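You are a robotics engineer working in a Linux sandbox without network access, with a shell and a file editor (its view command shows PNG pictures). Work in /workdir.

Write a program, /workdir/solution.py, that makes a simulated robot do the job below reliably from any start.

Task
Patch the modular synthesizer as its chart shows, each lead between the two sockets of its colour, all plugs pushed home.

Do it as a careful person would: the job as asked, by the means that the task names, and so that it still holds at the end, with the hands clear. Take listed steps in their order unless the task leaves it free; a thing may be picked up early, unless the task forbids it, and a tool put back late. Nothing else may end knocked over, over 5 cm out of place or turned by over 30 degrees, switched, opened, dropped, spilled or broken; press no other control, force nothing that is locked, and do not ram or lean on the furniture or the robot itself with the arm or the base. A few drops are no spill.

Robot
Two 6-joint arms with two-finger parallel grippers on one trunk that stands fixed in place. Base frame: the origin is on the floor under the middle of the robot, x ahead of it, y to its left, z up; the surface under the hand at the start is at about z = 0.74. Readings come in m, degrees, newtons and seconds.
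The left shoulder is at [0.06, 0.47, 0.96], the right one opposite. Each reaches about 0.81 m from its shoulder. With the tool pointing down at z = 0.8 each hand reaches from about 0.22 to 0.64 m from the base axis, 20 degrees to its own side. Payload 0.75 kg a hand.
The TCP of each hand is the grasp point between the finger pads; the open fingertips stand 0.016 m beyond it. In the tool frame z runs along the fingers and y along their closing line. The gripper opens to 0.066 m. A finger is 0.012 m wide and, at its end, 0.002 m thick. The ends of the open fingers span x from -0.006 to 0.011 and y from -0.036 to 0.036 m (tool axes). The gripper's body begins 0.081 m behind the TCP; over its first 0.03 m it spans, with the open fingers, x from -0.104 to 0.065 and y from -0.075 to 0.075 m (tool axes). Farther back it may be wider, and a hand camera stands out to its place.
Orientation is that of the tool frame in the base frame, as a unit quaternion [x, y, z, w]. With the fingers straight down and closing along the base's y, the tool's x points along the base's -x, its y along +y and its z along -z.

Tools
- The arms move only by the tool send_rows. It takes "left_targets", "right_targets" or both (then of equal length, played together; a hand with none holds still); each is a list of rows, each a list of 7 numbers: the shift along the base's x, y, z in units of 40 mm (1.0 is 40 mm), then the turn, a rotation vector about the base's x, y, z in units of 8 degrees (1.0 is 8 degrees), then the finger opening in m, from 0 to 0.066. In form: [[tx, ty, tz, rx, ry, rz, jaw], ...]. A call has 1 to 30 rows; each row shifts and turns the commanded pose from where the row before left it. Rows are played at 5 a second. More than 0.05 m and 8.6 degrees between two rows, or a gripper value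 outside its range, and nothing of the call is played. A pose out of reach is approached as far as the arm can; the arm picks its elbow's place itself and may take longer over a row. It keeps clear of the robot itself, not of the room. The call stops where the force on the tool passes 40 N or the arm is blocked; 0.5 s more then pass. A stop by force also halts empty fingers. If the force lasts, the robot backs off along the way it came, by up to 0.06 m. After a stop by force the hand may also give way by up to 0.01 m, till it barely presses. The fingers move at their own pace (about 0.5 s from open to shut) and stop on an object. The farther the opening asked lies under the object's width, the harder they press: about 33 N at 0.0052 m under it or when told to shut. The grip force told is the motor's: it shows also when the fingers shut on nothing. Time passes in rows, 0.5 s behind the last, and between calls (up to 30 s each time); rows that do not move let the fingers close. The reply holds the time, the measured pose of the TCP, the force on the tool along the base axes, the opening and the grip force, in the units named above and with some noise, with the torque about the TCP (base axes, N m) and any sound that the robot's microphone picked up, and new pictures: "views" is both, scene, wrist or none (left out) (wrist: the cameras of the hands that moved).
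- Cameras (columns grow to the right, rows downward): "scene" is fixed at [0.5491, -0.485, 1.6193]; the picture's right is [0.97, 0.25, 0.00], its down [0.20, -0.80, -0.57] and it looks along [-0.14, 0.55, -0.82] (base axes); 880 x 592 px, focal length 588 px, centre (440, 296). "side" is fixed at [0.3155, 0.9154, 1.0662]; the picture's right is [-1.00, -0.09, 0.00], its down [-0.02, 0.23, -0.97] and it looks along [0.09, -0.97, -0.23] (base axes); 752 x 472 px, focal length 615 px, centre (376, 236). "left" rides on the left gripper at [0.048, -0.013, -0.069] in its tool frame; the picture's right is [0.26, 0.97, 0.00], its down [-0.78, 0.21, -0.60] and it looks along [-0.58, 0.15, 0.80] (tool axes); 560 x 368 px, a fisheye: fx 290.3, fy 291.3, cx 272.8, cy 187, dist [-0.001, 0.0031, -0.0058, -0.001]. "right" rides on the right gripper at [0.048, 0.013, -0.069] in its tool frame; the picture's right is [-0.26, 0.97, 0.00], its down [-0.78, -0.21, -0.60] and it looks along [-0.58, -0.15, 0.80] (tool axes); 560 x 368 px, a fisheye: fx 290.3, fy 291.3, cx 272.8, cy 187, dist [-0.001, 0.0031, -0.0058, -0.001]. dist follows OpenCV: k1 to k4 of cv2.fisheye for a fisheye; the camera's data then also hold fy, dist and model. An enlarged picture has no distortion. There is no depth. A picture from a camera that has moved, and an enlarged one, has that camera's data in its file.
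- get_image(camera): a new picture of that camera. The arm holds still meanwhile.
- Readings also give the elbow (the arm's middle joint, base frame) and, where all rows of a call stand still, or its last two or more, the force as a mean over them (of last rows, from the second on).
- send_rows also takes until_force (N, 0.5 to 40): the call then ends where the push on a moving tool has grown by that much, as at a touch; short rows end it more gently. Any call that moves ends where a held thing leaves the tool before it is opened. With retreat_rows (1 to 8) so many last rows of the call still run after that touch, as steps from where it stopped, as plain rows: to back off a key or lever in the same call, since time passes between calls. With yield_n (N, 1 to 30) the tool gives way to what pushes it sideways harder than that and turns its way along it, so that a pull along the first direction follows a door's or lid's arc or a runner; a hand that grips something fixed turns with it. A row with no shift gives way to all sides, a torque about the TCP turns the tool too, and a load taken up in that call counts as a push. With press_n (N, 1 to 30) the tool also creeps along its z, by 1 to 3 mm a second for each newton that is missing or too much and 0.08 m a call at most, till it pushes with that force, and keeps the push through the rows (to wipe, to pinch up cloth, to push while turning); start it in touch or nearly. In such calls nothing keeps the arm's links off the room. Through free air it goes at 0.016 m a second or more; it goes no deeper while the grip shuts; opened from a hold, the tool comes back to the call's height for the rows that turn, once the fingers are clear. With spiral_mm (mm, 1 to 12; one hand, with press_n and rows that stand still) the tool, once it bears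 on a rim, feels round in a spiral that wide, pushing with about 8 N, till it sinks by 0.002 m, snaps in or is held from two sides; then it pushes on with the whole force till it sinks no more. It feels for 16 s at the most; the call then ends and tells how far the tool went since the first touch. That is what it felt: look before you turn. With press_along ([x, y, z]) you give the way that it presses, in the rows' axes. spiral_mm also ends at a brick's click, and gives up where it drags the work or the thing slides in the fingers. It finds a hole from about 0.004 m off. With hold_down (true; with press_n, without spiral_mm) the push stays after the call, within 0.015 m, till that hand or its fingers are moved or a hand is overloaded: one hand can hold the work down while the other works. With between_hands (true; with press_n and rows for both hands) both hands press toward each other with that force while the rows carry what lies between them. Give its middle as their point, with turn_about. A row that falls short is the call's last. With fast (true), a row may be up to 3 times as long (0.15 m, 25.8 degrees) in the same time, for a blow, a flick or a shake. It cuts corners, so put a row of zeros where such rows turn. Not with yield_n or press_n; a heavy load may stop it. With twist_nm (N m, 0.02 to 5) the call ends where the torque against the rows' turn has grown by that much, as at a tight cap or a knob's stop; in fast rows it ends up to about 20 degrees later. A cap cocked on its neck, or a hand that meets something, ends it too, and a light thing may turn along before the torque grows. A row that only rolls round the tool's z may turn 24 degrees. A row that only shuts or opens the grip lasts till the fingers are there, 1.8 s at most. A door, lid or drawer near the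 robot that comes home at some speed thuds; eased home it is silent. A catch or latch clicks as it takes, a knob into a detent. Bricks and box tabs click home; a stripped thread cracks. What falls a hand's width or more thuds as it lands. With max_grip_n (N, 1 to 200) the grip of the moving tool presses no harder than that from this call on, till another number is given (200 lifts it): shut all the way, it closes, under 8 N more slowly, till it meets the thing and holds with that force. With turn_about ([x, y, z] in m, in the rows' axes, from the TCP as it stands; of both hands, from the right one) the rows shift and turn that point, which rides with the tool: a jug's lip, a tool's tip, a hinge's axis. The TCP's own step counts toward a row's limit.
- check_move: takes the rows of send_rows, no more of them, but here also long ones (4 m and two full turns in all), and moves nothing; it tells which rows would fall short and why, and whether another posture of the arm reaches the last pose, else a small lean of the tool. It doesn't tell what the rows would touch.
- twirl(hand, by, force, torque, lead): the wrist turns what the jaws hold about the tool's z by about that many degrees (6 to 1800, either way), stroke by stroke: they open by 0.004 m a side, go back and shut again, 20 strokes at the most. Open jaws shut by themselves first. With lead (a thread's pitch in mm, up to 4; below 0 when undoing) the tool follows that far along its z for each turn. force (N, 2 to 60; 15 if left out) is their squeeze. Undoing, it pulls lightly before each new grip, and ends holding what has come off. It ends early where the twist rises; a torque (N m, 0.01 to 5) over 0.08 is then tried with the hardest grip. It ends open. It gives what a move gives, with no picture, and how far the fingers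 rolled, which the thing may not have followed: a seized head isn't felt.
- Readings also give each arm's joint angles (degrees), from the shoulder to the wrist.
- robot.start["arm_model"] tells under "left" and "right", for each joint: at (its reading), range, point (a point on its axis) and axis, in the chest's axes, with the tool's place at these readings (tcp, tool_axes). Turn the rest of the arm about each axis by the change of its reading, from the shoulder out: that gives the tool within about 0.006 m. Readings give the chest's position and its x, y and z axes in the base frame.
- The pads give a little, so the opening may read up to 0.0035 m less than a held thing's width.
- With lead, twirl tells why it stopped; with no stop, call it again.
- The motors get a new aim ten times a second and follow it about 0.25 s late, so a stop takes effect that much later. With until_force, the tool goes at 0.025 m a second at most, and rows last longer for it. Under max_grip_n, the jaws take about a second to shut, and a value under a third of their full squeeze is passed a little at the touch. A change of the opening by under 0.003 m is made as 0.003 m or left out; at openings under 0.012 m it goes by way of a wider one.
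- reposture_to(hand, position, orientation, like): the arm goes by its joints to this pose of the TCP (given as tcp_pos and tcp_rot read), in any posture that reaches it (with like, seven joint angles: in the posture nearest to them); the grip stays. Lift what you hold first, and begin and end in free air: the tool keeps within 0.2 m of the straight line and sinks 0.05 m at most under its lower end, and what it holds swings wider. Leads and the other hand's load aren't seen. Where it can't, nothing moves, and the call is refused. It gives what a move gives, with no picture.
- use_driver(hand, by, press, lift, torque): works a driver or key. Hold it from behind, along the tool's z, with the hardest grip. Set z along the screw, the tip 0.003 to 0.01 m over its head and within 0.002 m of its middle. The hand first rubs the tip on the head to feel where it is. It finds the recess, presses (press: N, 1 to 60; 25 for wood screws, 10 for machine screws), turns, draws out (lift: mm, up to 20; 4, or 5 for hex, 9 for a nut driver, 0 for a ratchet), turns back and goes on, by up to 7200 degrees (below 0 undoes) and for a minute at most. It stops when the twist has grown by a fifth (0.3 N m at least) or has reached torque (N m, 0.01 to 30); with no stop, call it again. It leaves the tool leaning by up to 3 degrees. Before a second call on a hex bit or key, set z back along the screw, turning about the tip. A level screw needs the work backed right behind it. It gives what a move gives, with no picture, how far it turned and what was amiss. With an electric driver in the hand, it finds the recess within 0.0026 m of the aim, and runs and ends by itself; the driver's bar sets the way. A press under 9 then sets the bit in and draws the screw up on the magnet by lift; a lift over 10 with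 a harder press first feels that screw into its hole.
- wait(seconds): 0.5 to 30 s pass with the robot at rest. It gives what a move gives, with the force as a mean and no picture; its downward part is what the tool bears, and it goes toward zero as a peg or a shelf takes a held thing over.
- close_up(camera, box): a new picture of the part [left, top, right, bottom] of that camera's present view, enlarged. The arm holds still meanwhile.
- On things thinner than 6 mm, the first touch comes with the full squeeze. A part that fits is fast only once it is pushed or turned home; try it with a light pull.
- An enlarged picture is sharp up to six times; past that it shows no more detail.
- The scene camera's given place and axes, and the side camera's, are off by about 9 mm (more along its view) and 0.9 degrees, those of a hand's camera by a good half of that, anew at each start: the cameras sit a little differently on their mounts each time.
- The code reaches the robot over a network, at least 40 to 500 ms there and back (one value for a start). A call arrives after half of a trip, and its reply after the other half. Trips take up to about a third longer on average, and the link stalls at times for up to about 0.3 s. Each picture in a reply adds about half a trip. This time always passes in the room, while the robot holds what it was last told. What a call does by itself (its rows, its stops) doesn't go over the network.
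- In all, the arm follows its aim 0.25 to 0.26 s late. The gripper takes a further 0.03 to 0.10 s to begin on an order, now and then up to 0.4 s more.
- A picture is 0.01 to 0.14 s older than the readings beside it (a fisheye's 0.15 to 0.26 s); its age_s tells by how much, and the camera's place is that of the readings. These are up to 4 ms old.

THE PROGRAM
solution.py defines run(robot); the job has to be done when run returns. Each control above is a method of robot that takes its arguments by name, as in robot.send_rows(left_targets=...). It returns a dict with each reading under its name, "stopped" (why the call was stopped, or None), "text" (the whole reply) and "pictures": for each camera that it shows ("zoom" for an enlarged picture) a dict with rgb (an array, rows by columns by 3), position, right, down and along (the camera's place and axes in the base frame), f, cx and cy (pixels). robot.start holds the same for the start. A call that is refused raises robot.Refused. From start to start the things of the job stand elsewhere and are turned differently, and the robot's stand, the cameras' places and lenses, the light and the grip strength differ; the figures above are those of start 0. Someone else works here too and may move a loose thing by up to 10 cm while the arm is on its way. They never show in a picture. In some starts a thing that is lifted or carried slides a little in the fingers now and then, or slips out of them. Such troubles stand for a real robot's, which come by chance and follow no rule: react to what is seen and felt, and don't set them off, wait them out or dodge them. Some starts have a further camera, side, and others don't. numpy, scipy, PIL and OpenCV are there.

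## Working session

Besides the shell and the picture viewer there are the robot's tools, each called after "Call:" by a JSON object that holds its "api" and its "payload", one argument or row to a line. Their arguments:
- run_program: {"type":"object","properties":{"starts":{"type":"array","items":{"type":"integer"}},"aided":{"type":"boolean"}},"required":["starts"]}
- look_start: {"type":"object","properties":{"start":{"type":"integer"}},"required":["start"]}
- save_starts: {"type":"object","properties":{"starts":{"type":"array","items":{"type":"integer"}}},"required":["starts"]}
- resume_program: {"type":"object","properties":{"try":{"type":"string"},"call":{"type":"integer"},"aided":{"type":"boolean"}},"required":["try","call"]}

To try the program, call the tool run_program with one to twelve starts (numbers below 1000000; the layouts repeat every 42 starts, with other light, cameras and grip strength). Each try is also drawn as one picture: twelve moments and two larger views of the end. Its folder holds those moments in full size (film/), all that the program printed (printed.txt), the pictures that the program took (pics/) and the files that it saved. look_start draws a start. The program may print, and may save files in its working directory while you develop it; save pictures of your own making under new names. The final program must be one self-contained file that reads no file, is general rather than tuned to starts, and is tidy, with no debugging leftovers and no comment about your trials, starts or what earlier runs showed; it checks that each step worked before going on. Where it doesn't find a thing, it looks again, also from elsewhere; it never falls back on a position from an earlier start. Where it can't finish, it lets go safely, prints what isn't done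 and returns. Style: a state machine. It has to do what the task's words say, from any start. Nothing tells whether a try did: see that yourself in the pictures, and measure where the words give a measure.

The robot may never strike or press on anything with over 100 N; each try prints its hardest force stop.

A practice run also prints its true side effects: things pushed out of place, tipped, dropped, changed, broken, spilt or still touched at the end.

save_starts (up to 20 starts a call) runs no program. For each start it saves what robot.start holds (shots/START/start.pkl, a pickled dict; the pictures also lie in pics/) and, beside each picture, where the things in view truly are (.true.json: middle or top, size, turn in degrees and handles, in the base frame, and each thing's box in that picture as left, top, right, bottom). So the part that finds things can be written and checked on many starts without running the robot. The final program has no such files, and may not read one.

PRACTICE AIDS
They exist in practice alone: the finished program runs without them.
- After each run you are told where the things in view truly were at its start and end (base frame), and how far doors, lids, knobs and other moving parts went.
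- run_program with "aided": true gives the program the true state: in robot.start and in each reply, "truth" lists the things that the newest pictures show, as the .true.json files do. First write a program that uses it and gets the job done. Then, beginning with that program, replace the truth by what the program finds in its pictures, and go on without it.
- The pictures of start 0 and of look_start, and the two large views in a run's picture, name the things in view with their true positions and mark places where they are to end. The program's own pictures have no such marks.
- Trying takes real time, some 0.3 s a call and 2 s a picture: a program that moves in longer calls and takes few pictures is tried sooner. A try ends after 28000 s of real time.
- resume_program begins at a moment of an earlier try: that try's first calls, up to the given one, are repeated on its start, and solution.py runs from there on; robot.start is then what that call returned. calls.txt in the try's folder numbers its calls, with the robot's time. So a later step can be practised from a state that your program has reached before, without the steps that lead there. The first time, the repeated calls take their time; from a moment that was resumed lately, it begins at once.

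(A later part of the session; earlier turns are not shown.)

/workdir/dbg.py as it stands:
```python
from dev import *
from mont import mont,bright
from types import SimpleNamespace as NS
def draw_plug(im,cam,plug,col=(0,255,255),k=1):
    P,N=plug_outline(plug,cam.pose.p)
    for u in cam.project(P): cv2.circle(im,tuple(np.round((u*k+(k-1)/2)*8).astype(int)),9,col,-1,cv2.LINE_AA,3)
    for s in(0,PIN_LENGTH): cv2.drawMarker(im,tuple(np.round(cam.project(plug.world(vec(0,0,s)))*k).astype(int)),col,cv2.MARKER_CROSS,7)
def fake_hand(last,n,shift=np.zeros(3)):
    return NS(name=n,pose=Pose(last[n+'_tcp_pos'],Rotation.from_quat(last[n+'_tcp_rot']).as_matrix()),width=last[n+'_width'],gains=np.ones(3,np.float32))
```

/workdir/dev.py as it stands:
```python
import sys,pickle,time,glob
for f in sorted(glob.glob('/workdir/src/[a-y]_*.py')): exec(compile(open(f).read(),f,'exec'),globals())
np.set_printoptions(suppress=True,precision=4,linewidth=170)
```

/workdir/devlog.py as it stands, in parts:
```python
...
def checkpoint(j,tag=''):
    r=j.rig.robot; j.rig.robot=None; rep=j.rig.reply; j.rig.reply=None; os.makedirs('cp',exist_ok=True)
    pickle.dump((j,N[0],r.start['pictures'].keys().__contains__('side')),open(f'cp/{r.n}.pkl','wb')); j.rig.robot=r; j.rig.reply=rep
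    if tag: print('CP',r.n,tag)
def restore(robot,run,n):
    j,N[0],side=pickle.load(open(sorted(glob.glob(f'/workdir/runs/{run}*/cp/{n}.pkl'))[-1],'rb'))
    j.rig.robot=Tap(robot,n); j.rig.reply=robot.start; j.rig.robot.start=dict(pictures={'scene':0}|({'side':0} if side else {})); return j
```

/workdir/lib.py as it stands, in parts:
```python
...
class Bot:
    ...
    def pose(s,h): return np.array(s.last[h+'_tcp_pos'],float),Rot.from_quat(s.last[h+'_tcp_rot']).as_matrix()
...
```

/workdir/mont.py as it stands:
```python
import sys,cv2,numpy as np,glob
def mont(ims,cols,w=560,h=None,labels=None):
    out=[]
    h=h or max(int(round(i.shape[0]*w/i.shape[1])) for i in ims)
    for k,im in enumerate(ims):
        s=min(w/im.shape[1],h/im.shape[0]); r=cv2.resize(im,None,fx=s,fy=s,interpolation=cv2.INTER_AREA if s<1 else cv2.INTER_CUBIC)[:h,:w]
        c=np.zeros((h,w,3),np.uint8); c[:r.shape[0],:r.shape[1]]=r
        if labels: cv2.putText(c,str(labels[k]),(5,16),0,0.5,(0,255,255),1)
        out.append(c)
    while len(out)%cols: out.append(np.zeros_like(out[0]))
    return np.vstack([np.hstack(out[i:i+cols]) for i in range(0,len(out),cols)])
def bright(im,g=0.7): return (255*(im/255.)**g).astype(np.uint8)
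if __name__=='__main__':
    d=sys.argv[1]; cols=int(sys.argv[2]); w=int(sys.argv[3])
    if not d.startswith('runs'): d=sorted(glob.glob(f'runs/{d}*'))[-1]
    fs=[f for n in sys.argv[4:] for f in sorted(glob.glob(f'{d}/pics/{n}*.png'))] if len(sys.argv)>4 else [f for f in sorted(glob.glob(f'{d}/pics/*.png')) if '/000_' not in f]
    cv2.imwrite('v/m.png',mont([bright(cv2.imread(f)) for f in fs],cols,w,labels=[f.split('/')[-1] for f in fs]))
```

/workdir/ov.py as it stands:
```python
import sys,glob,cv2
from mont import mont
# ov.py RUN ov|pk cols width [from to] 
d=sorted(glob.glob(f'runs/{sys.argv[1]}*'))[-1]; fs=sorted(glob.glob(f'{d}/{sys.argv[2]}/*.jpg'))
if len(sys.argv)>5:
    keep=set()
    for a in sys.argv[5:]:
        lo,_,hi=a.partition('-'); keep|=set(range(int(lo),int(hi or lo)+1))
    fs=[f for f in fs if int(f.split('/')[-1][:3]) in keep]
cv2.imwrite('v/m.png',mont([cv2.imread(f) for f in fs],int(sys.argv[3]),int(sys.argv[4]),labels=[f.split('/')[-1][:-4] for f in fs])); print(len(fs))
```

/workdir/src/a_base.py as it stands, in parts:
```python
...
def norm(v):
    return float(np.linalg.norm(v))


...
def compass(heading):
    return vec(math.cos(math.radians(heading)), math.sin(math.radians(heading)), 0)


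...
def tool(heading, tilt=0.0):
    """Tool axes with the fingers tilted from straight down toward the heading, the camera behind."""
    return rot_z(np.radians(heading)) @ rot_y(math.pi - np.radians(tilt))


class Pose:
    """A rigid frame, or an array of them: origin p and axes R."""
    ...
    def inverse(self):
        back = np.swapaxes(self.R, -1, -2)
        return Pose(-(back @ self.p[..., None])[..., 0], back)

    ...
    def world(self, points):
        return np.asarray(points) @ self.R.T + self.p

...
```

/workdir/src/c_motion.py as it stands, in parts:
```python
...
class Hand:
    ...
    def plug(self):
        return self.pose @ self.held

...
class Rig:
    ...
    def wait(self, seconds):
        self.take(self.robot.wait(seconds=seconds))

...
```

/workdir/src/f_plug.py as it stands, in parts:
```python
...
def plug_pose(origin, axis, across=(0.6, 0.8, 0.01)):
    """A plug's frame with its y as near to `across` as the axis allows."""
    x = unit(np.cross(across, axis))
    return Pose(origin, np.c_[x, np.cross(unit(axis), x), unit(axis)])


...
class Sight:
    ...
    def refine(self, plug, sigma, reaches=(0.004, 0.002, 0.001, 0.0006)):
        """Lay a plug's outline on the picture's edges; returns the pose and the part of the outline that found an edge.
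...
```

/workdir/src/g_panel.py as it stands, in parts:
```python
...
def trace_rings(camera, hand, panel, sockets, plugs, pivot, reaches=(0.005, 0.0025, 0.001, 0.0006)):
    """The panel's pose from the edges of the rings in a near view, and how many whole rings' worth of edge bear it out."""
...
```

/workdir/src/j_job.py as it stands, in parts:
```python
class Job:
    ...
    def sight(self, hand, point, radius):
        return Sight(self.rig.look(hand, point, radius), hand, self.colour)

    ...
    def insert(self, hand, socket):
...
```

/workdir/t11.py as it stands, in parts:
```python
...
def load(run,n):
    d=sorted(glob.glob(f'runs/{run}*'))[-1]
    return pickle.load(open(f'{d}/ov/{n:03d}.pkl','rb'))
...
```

Call:
{"api": "run_program", "payload": {
  "starts": [0]
}}

```text
start 0: the program ran to its end; ended at 139 s after 88 calls; force stops 0; side effects: sy purple a is still touched; sy purple b is still touched; sy purple lead is still touched; sy purple b does not stay where it was left; picture: runs/012_start0/film.png
truly, at the start (base frame, m): red synthesizer lead middle [0.281, 0.341, 0.743]; red synthesizer plug middle [0.272, 0.24, 0.747], turned 42.0 degrees; red synthesizer plug middle [0.312, 0.244, 0.747], turned 159.0 degrees; yellow synthesizer lead middle [0.265, -0.291, 0.743]; yellow synthesizer plug middle [0.253, -0.19, 0.747], turned 121.0 degrees; yellow synthesizer plug middle [0.293, -0.193, 0.747], turned 51.0 degrees; blue synthesizer lead middle [0.392, 0.373, 0.743]; blue synthesizer plug middle [0.359, 0.276, 0.747], turned 27.0 degrees; blue synthesizer plug middle [0.398, 0.271, 0.747], turned 144.0 degrees; white synthesizer lead middle [0.434, -0.294, 0.743]; white synthesizer plug middle [0.406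, -0.196, 0.747], turned 131.0 degrees; white synthesizer plug middle [0.446, -0.193, 0.747], turned 60.0 degrees; purple synthesizer lead middle [0.454, 0.357, 0.743]; purple synthesizer plug middle [0.446, 0.255, 0.747], turned 42.0 degrees; purple synthesizer plug middle [0.486, 0.26, 0.747], turned 159.0 degrees; orange synthesizer lead middle [0.517, -0.295, 0.743]
truly, at the end (base frame, m): red synthesizer lead middle [0.281, 0.341, 0.743]; red synthesizer plug middle [0.272, 0.24, 0.747], turned 42.0 degrees; red synthesizer plug middle [0.312, 0.244, 0.747], turned 159.0 degrees; yellow synthesizer lead middle [0.265, -0.291, 0.743]; yellow synthesizer plug middle [0.253, -0.19, 0.747], turned 121.0 degrees; yellow synthesizer plug middle [0.293, -0.193, 0.747], turned 51.0 degrees; blue synthesizer lead middle [0.392, 0.373, 0.743]; blue synthesizer plug middle [0.359, 0.276, 0.747], turned 27.0 degrees; blue synthesizer plug middle [0.398, 0.271, 0.747], turned 144.0 degrees; white synthesizer lead middle [0.434, -0.294, 0.743]; white synthesizer plug middle [0.406, -0.196, 0.747], turned 131.0 degrees; white synthesizer plug middle [0.446, -0.193, 0.747], turned 60.0 degrees; purple synthesizer lead middle [0.485, 0.026, 0.914]; purple synthesizer plug middle [0.563, 0.08, 0.893], turned 88.0 degrees; purple synthesizer plug middle [0.446, 0.014, 0.892], turned 162.0 degrees; orange synthesizer lead middle [0.517, -0.295, 0.743]
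survey ['right', 'right', 'right', 'right', 'left', 'left', 'left'] [0.402  0.0185 0.81  ] [array([-0.7,  0.2, -0. ,  0.6, -1.1, -2.4]), array([-0.9,  0. ,  0.5,  0.7, -1.3,  0.5])]
CP 34 surveyed
lying [(array([0.453, 0.253, 0.746]), -82), (array([0.493, 0.258, 0.745]), -81), (array([0.488, 0.292, 0.747]), 97)]
pick 0.0 0.4 [ 26.  43.  85.   5.  49. -58.]
  take 0.055 [  1.3   0.7 -55. ] 0.9
  take 0.018 [  0.2  -0.1 -18. ] 0.4
  take 0 [-0.3 -0.8 -0.3] 0.8
  width 0.0047
  held left [21.6  0.3  8.1] [-84.5   0.3] 0.92 0.93
handover 0.0 [ 0.22 -0.15  1.09] [-0.55 -0.09 -0.83] [ 90.  35.  54. -52.  60. -89.] [52. -1. 84. 18. 95. 17.]
  held left [21.6  0.3  8.1] [-84.3   2.4] 0.9 0.93
  take 0.055 [  2.3   3.2 -54.5] 3.2
  take 0.02 [ -0.8   1.2 -21.9] 0.6
  take 0 [ 0.1 -0.3  0.3] 0.3
  width 0.0125
  held right [11.6  0.3 23.2] [25.   1.5] 0.68 0.53
CP 66 handed
catch 0.0 [0. 0. 0.] [ 0.255 -0.152  0.863] [  60.   50.   76.   92.   42. -117.]
  hanging off by [39.  8.  5.] [-0.09 -0.02 -1.  ]
  take 0.04 [ -0.5  -0.6 -45.3] 6.9
  take 0 [13.2 -6.  -1.1] 3.6
  take 0 [ 3.6  4.1 -2. ] 3.2
  take 0 [-5.8  4.   3.1] 8.2
  width 0.007
  held left [-8.1  0.  -2.5] [73.4 -0. ] 0.0 0.0
CP 83 caught
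CP 86 hover
```

```bash
cd /workdir && python3 ov.py 012 ov 3 560 12-18
```

```text
6
```

View /workdir/v/m.png

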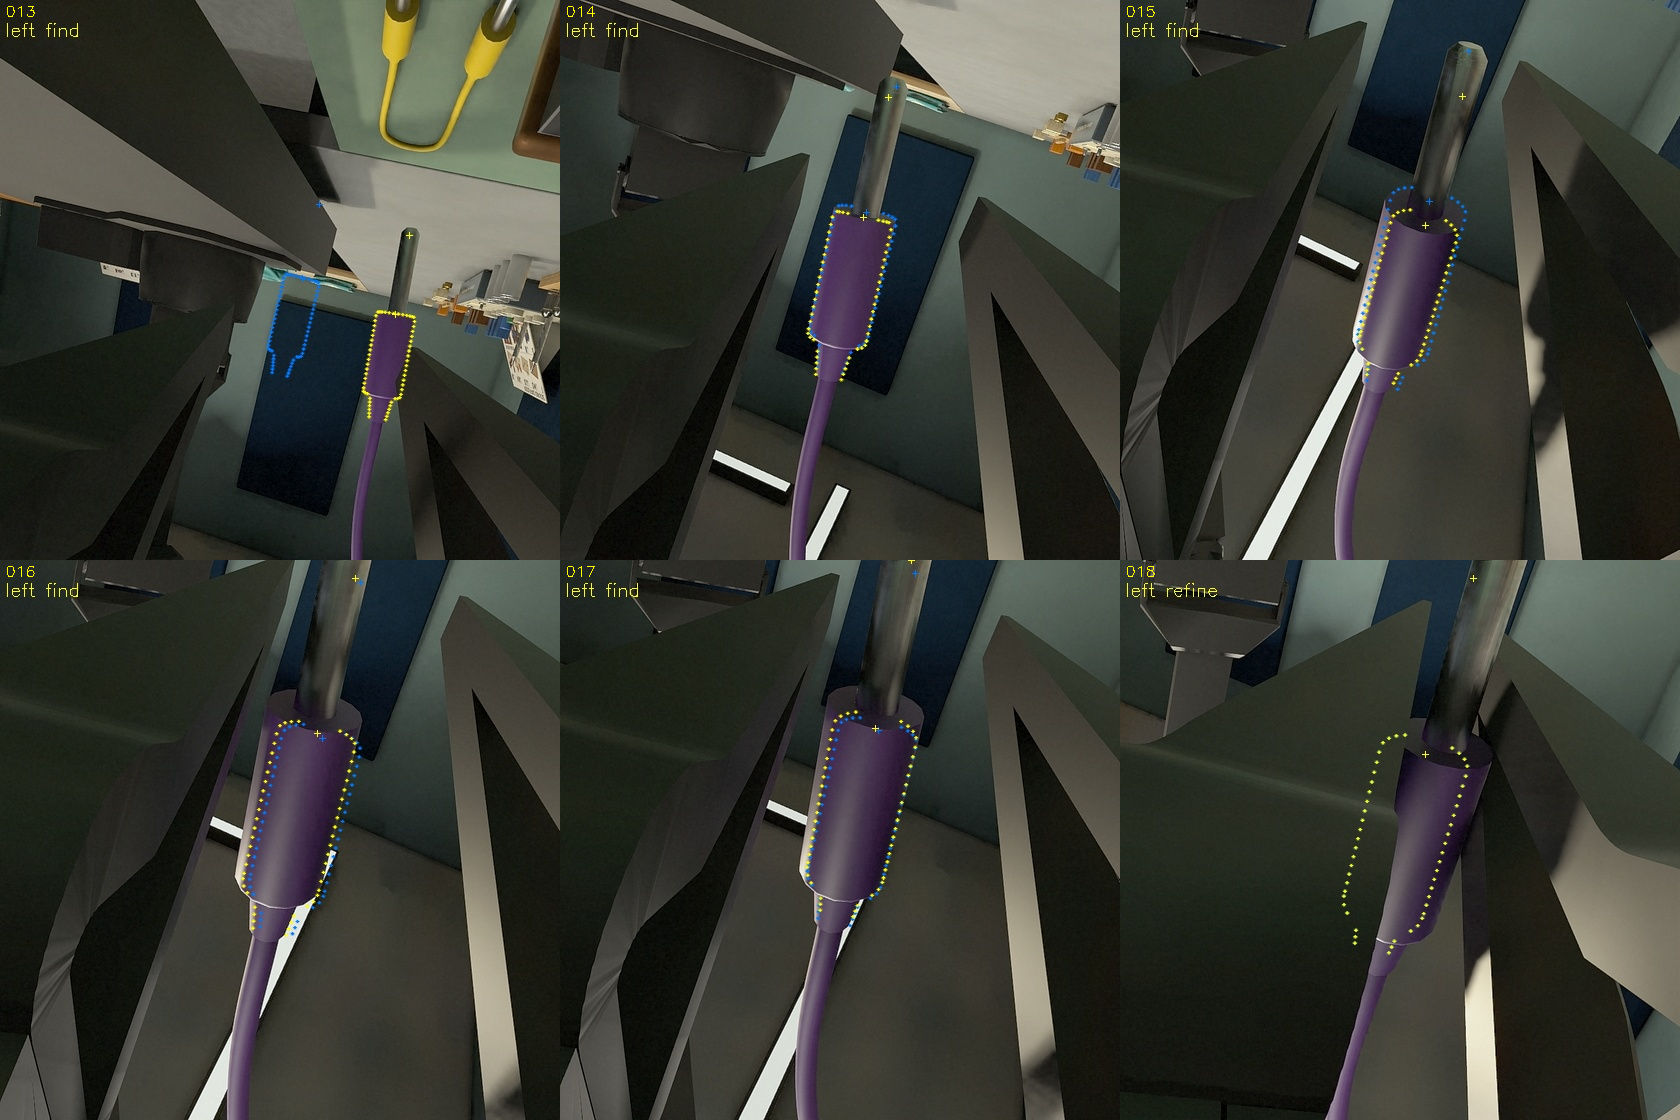

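```bash
cd /workdir && cat > solution.py <<'E'
import sys
sys.path.insert(0,'/workdir')
from devlog import *
def run(robot):
    j=restore(robot,'012',86); L,R=j.hands; hand=R; socket=(2,0); heading=j.heading
    state=dict(panel=j.room.panel)
    def look(tag):
        s=j.sight(hand,hand.plug.p,0.055); pl=hand.plug
        for k in range(2): pl,share=s.refine(pl,vec(0.003,0.001,0.003,0.03,0.2))
        h=hand.pose.inverse()@pl; hand.held=plug_pose(h.p,h.z,(0,1,0))
        panel,n=trace_rings(s.camera,hand,state['panel'],list(SOCKETS),[pl],pl.ahead(PIN_LENGTH).p); state['panel']=panel
        tip=(pl.ahead(PIN_LENGTH).p-panel.world(SOCKETS[socket]))@rot_z(np.radians(heading))
        print(s.n,tag,'tip',(tip*1e3).round(1),'ax',np.degrees(pl.z@rot_z(np.radians(heading)))[:2].round(1),'held',(h.p*1e3).round(1),round(np.degrees(np.arctan2(h.z[0],h.z[2])),1),'n',round(n,1),'dpanel',((panel.world(SOCKETS[socket])-j.room.panel.world(SOCKETS[socket]))*1e3).round(1),'F',(hand.force@rot_z(np.radians(heading))).round(1),j.rig.reply.get('sound'))
        return tip
    def goto(height,ahead=0,speed=1):
        spot=state['panel'].world(SOCKETS[socket])+ahead*compass(heading)
        j.rig.go(hand,Pose(spot+(height+PIN_LENGTH)*UP,tool(heading,0))@hand.held.inverse(),speed)
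    goto(0.016); look('hover')
    for ahead in (-0.002,-0.003,-0.001):
        for k in range(3):
            goto(0.007,ahead); tip=look('aim')
            if norm(tip[:2]-(ahead,0))<0.001: break
        for h in (0.002,-0.002,-0.005):
            goto(h,ahead,0.2); tip=look(f'down {h}')
        if tip[2]<-0.001: break
    j.rig.wait(0.5); j.state=state; checkpoint(j,'pecked')
E
```

```text
(no output)
```

Call:
{"api": "resume_program", "payload": {
  "try": "012_start0",
  "call": 86
}}

```text
start 0: the program crashed; ended at 150 s after 12 calls; force stops 0; side effects: sy purple a is still touched; sy purple b is still touched; sy purple lead is still touched; sy purple a does not stay where it was left; picture: runs/013_start0/film.png
truly, at the start (base frame, m): red synthesizer lead middle [0.281, 0.341, 0.743]; red synthesizer plug middle [0.272, 0.24, 0.747], turned 42.0 degrees; red synthesizer plug middle [0.312, 0.244, 0.747], turned 159.0 degrees; yellow synthesizer lead middle [0.265, -0.291, 0.743]; yellow synthesizer plug middle [0.253, -0.19, 0.747], turned 121.0 degrees; yellow synthesizer plug middle [0.293, -0.193, 0.747], turned 51.0 degrees; blue synthesizer lead middle [0.392, 0.373, 0.743]; blue synthesizer plug middle [0.359, 0.276, 0.747], turned 27.0 degrees; blue synthesizer plug middle [0.398, 0.271, 0.747], turned 144.0 degrees; white synthesizer lead middle [0.434, -0.294, 0.743]; white synthesizer plug middle [0.406, -0.196, 0.747], turned 131.0 degrees; white synthesizer plug middle [0.446, -0.193, 0.747], turned 60.0 degrees; purple synthesizer lead middle [0.454, 0.357, 0.743]; purple synthesizer plug middle [0.446, 0.255, 0.747], turned 42.0 degrees; purple synthesizer plug middle [0.486, 0.26, 0.747], turned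 159.0 degrees; orange synthesizer lead middle [0.517, -0.295, 0.743]
truly, at the end (base frame, m): red synthesizer lead middle [0.281, 0.341, 0.743]; red synthesizer plug middle [0.272, 0.24, 0.747], turned 42.0 degrees; red synthesizer plug middle [0.312, 0.244, 0.747], turned 159.0 degrees; yellow synthesizer lead middle [0.265, -0.291, 0.743]; yellow synthesizer plug middle [0.253, -0.19, 0.747], turned 121.0 degrees; yellow synthesizer plug middle [0.293, -0.193, 0.747], turned 51.0 degrees; blue synthesizer lead middle [0.392, 0.373, 0.743]; blue synthesizer plug middle [0.359, 0.276, 0.747], turned 27.0 degrees; blue synthesizer plug middle [0.398, 0.271, 0.747], turned 144.0 degrees; white synthesizer lead middle [0.434, -0.294, 0.743]; white synthesizer plug middle [0.406, -0.196, 0.747], turned 131.0 degrees; white synthesizer plug middle [0.446, -0.193, 0.747], turned 60.0 degrees; purple synthesizer lead middle [0.485, 0.028, 0.882]; purple synthesizer plug middle [0.56, 0.074, 0.891], turned 87.0 degrees; purple synthesizer plug middle [0.446, 0.016, 0.85], turned 162.0 degrees; orange synthesizer lead middle [0.517, -0.295, 0.743]
20 hover tip [ 0.1 -0.3 17.2] ax [-1.8 -0.5] held [12.   0.2 22.4] 26.8 n 3.7 dpanel [ 0.6 -2.   0.4] F [ 4.5 -0.8  5.2] None
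21 aim tip [ 4.6 -1.7  2.3] ax [ 9.6 -1.7] held [12.  -0.2 26.3] 17.2 n 3.8 dpanel [ 0.3 -2.3  2.3] F [18.4 -0.2 -1.8] None
22 aim tip [ 2.5 -1.2  7.5] ax [ 3.8 -0.8] held [11.1 -0.5 28.4] 13.6 n 4.1 dpanel [ 0.5 -1.8  1.8] F [-13.6  -0.9   0.7] None
23 aim tip [-1.3 -0.7  8.2] ax [ 2.7 -0.5] held [10.6 -0.4 27.1] 10.5 n 3.6 dpanel [ 0.5 -1.4  1.8] F [-19.4  -0.6  -0.8] None
24 down 0.002 tip [-1.2 -0.8  4.2] ax [ 1.  -1.1] held [10.4 -0.4 26.5] 9.7 n 3.2 dpanel [ 0.6 -1.2  1.8] F [-16.2  -1.2   0.2] None
25 down -0.002 tip [-1.2 -0.9 -0.7] ax [ 1.1 -0.4] held [10.4 -0.5 26.2] 9.1 n 2.8 dpanel [ 0.7 -1.4  1.7] F [-15.2  -0.5   1.6] None
Traceback (most recent call last):
  File "solution.py", line 24, in run
    goto(h,ahead,0.2); tip=look(f'down {h}')
    ~~~~^^^^^^^^^^^^^
  File "solution.py", line 17, in goto
    j.rig.go(hand,Pose(spot+(height+PIN_LENGTH)*UP,tool(heading,0))@hand.held.inverse(),speed)
    ~~~~~~~~^^^^^^^^^^^^^^^^^^^^^^^^^^^^^^^^^^^^^^^^^^^^^^^^^^^^^^^^^^^^^^^^^^^^^^^^^^^^^^^^^^
  File "/workdir/src/c_motion.py", line 139, in go
    stopped = self.follow({hand: straight(hand, goal)}, speed, **options)
                                 ~~~~~~~~^^^^^^^^^^^^
  File "/workdir/src/c_motion.py", line 76, in straight
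    raise Setback(f"the {hand.name} hand cannot reach its aim")
dev.Setback: the right hand cannot reach its aim
```

```bash
cd /workdir && cp runs/012_start0/pk/*.jpg runs/013_start0/ov/ && python3 ov.py 013 ov 4 480; python3 - <<'E'
import pickle,numpy as np
np.set_printoptions(suppress=True,precision=3,linewidth=200)
for n,name,k,r in pickle.load(open('/workdir/runs/013_start0/log.pkl','rb')):
    if name=='send_rows':
        rows=np.array(k['right_targets']); print(n,len(rows),(rows[:,:3].sum(0)*40).round(1),(rows[:,3:6].sum(0)*8).round(1),r['right_joint angles'],r['right_tcp_pos'],r['right_contact_force'],r['right_ft_torque'],r['left_contact_force'])
E
```

```text
14
87 4 [ -0.4   6.2 -29.6] [-0.1 -0.3 -0.5] [52.0, 44.3, 0.0, 58.8, -2.0, 52.7, -0.8] [0.4503, 0.0197, 0.883] [3.4, 3.0, 5.2] [-0.11, 0.19, -0.02] [-10.9, 5.0, 2.2]
89 3 [ 2.3 -3.4  6.7] [ 3.1 -1.4 -0.1] [51.8, 42.9, 0.0, 64.1, -1.5, 47.0, -0.8] [0.448, 0.0166, 0.8723] [11.6, 14.3, -1.8] [-0.23, 0.0, 0.02] [-9.7, 3.8, 1.4]
91 5 [ 1.8  1.3 -6.4] [-7.5  7.8 -0.2] [51.3, 51.0, 0.0, 45.1, 0.4, 67.3, -1.8] [0.4506, 0.0189, 0.8798] [-7.7, -11.2, 0.7] [0.12, -0.29, -0.01] [-9.3, 3.4, 2.0]
93 4 [-0.8 -0.6 -0.5] [-2.5  3.  -0.1] [51.0, 55.8, 0.0, 35.2, 1.1, 76.6, -1.7] [0.45, 0.0178, 0.879] [-11.6, -15.6, -0.8] [0.18, -0.35, -0.09] [-8.2, 3.1, 1.6]
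95 12 [ 0.8  1.3 -6.3] [-1.9  2.1  0.2] [50.8, 62.6, 0.0, 22.5, 1.6, 85.1, -1.7] [0.4513, 0.0197, 0.8743] [-9.1, -13.4, 0.2] [0.15, -0.21, 0.0] [-7.2, 2.9, 1.2]
97 7 [ 0.1 -0.3 -6.4] [-0.1  1.4  0.2] [50.5, 63.8, 0.0, 21.1, 2.6, 85.7, -2.3] [0.4521, 0.0192, 0.8691] [-9.1, -12.2, 1.6] [0.21, -0.32, -0.07] [-9.6, 4.6, 0.9]
```

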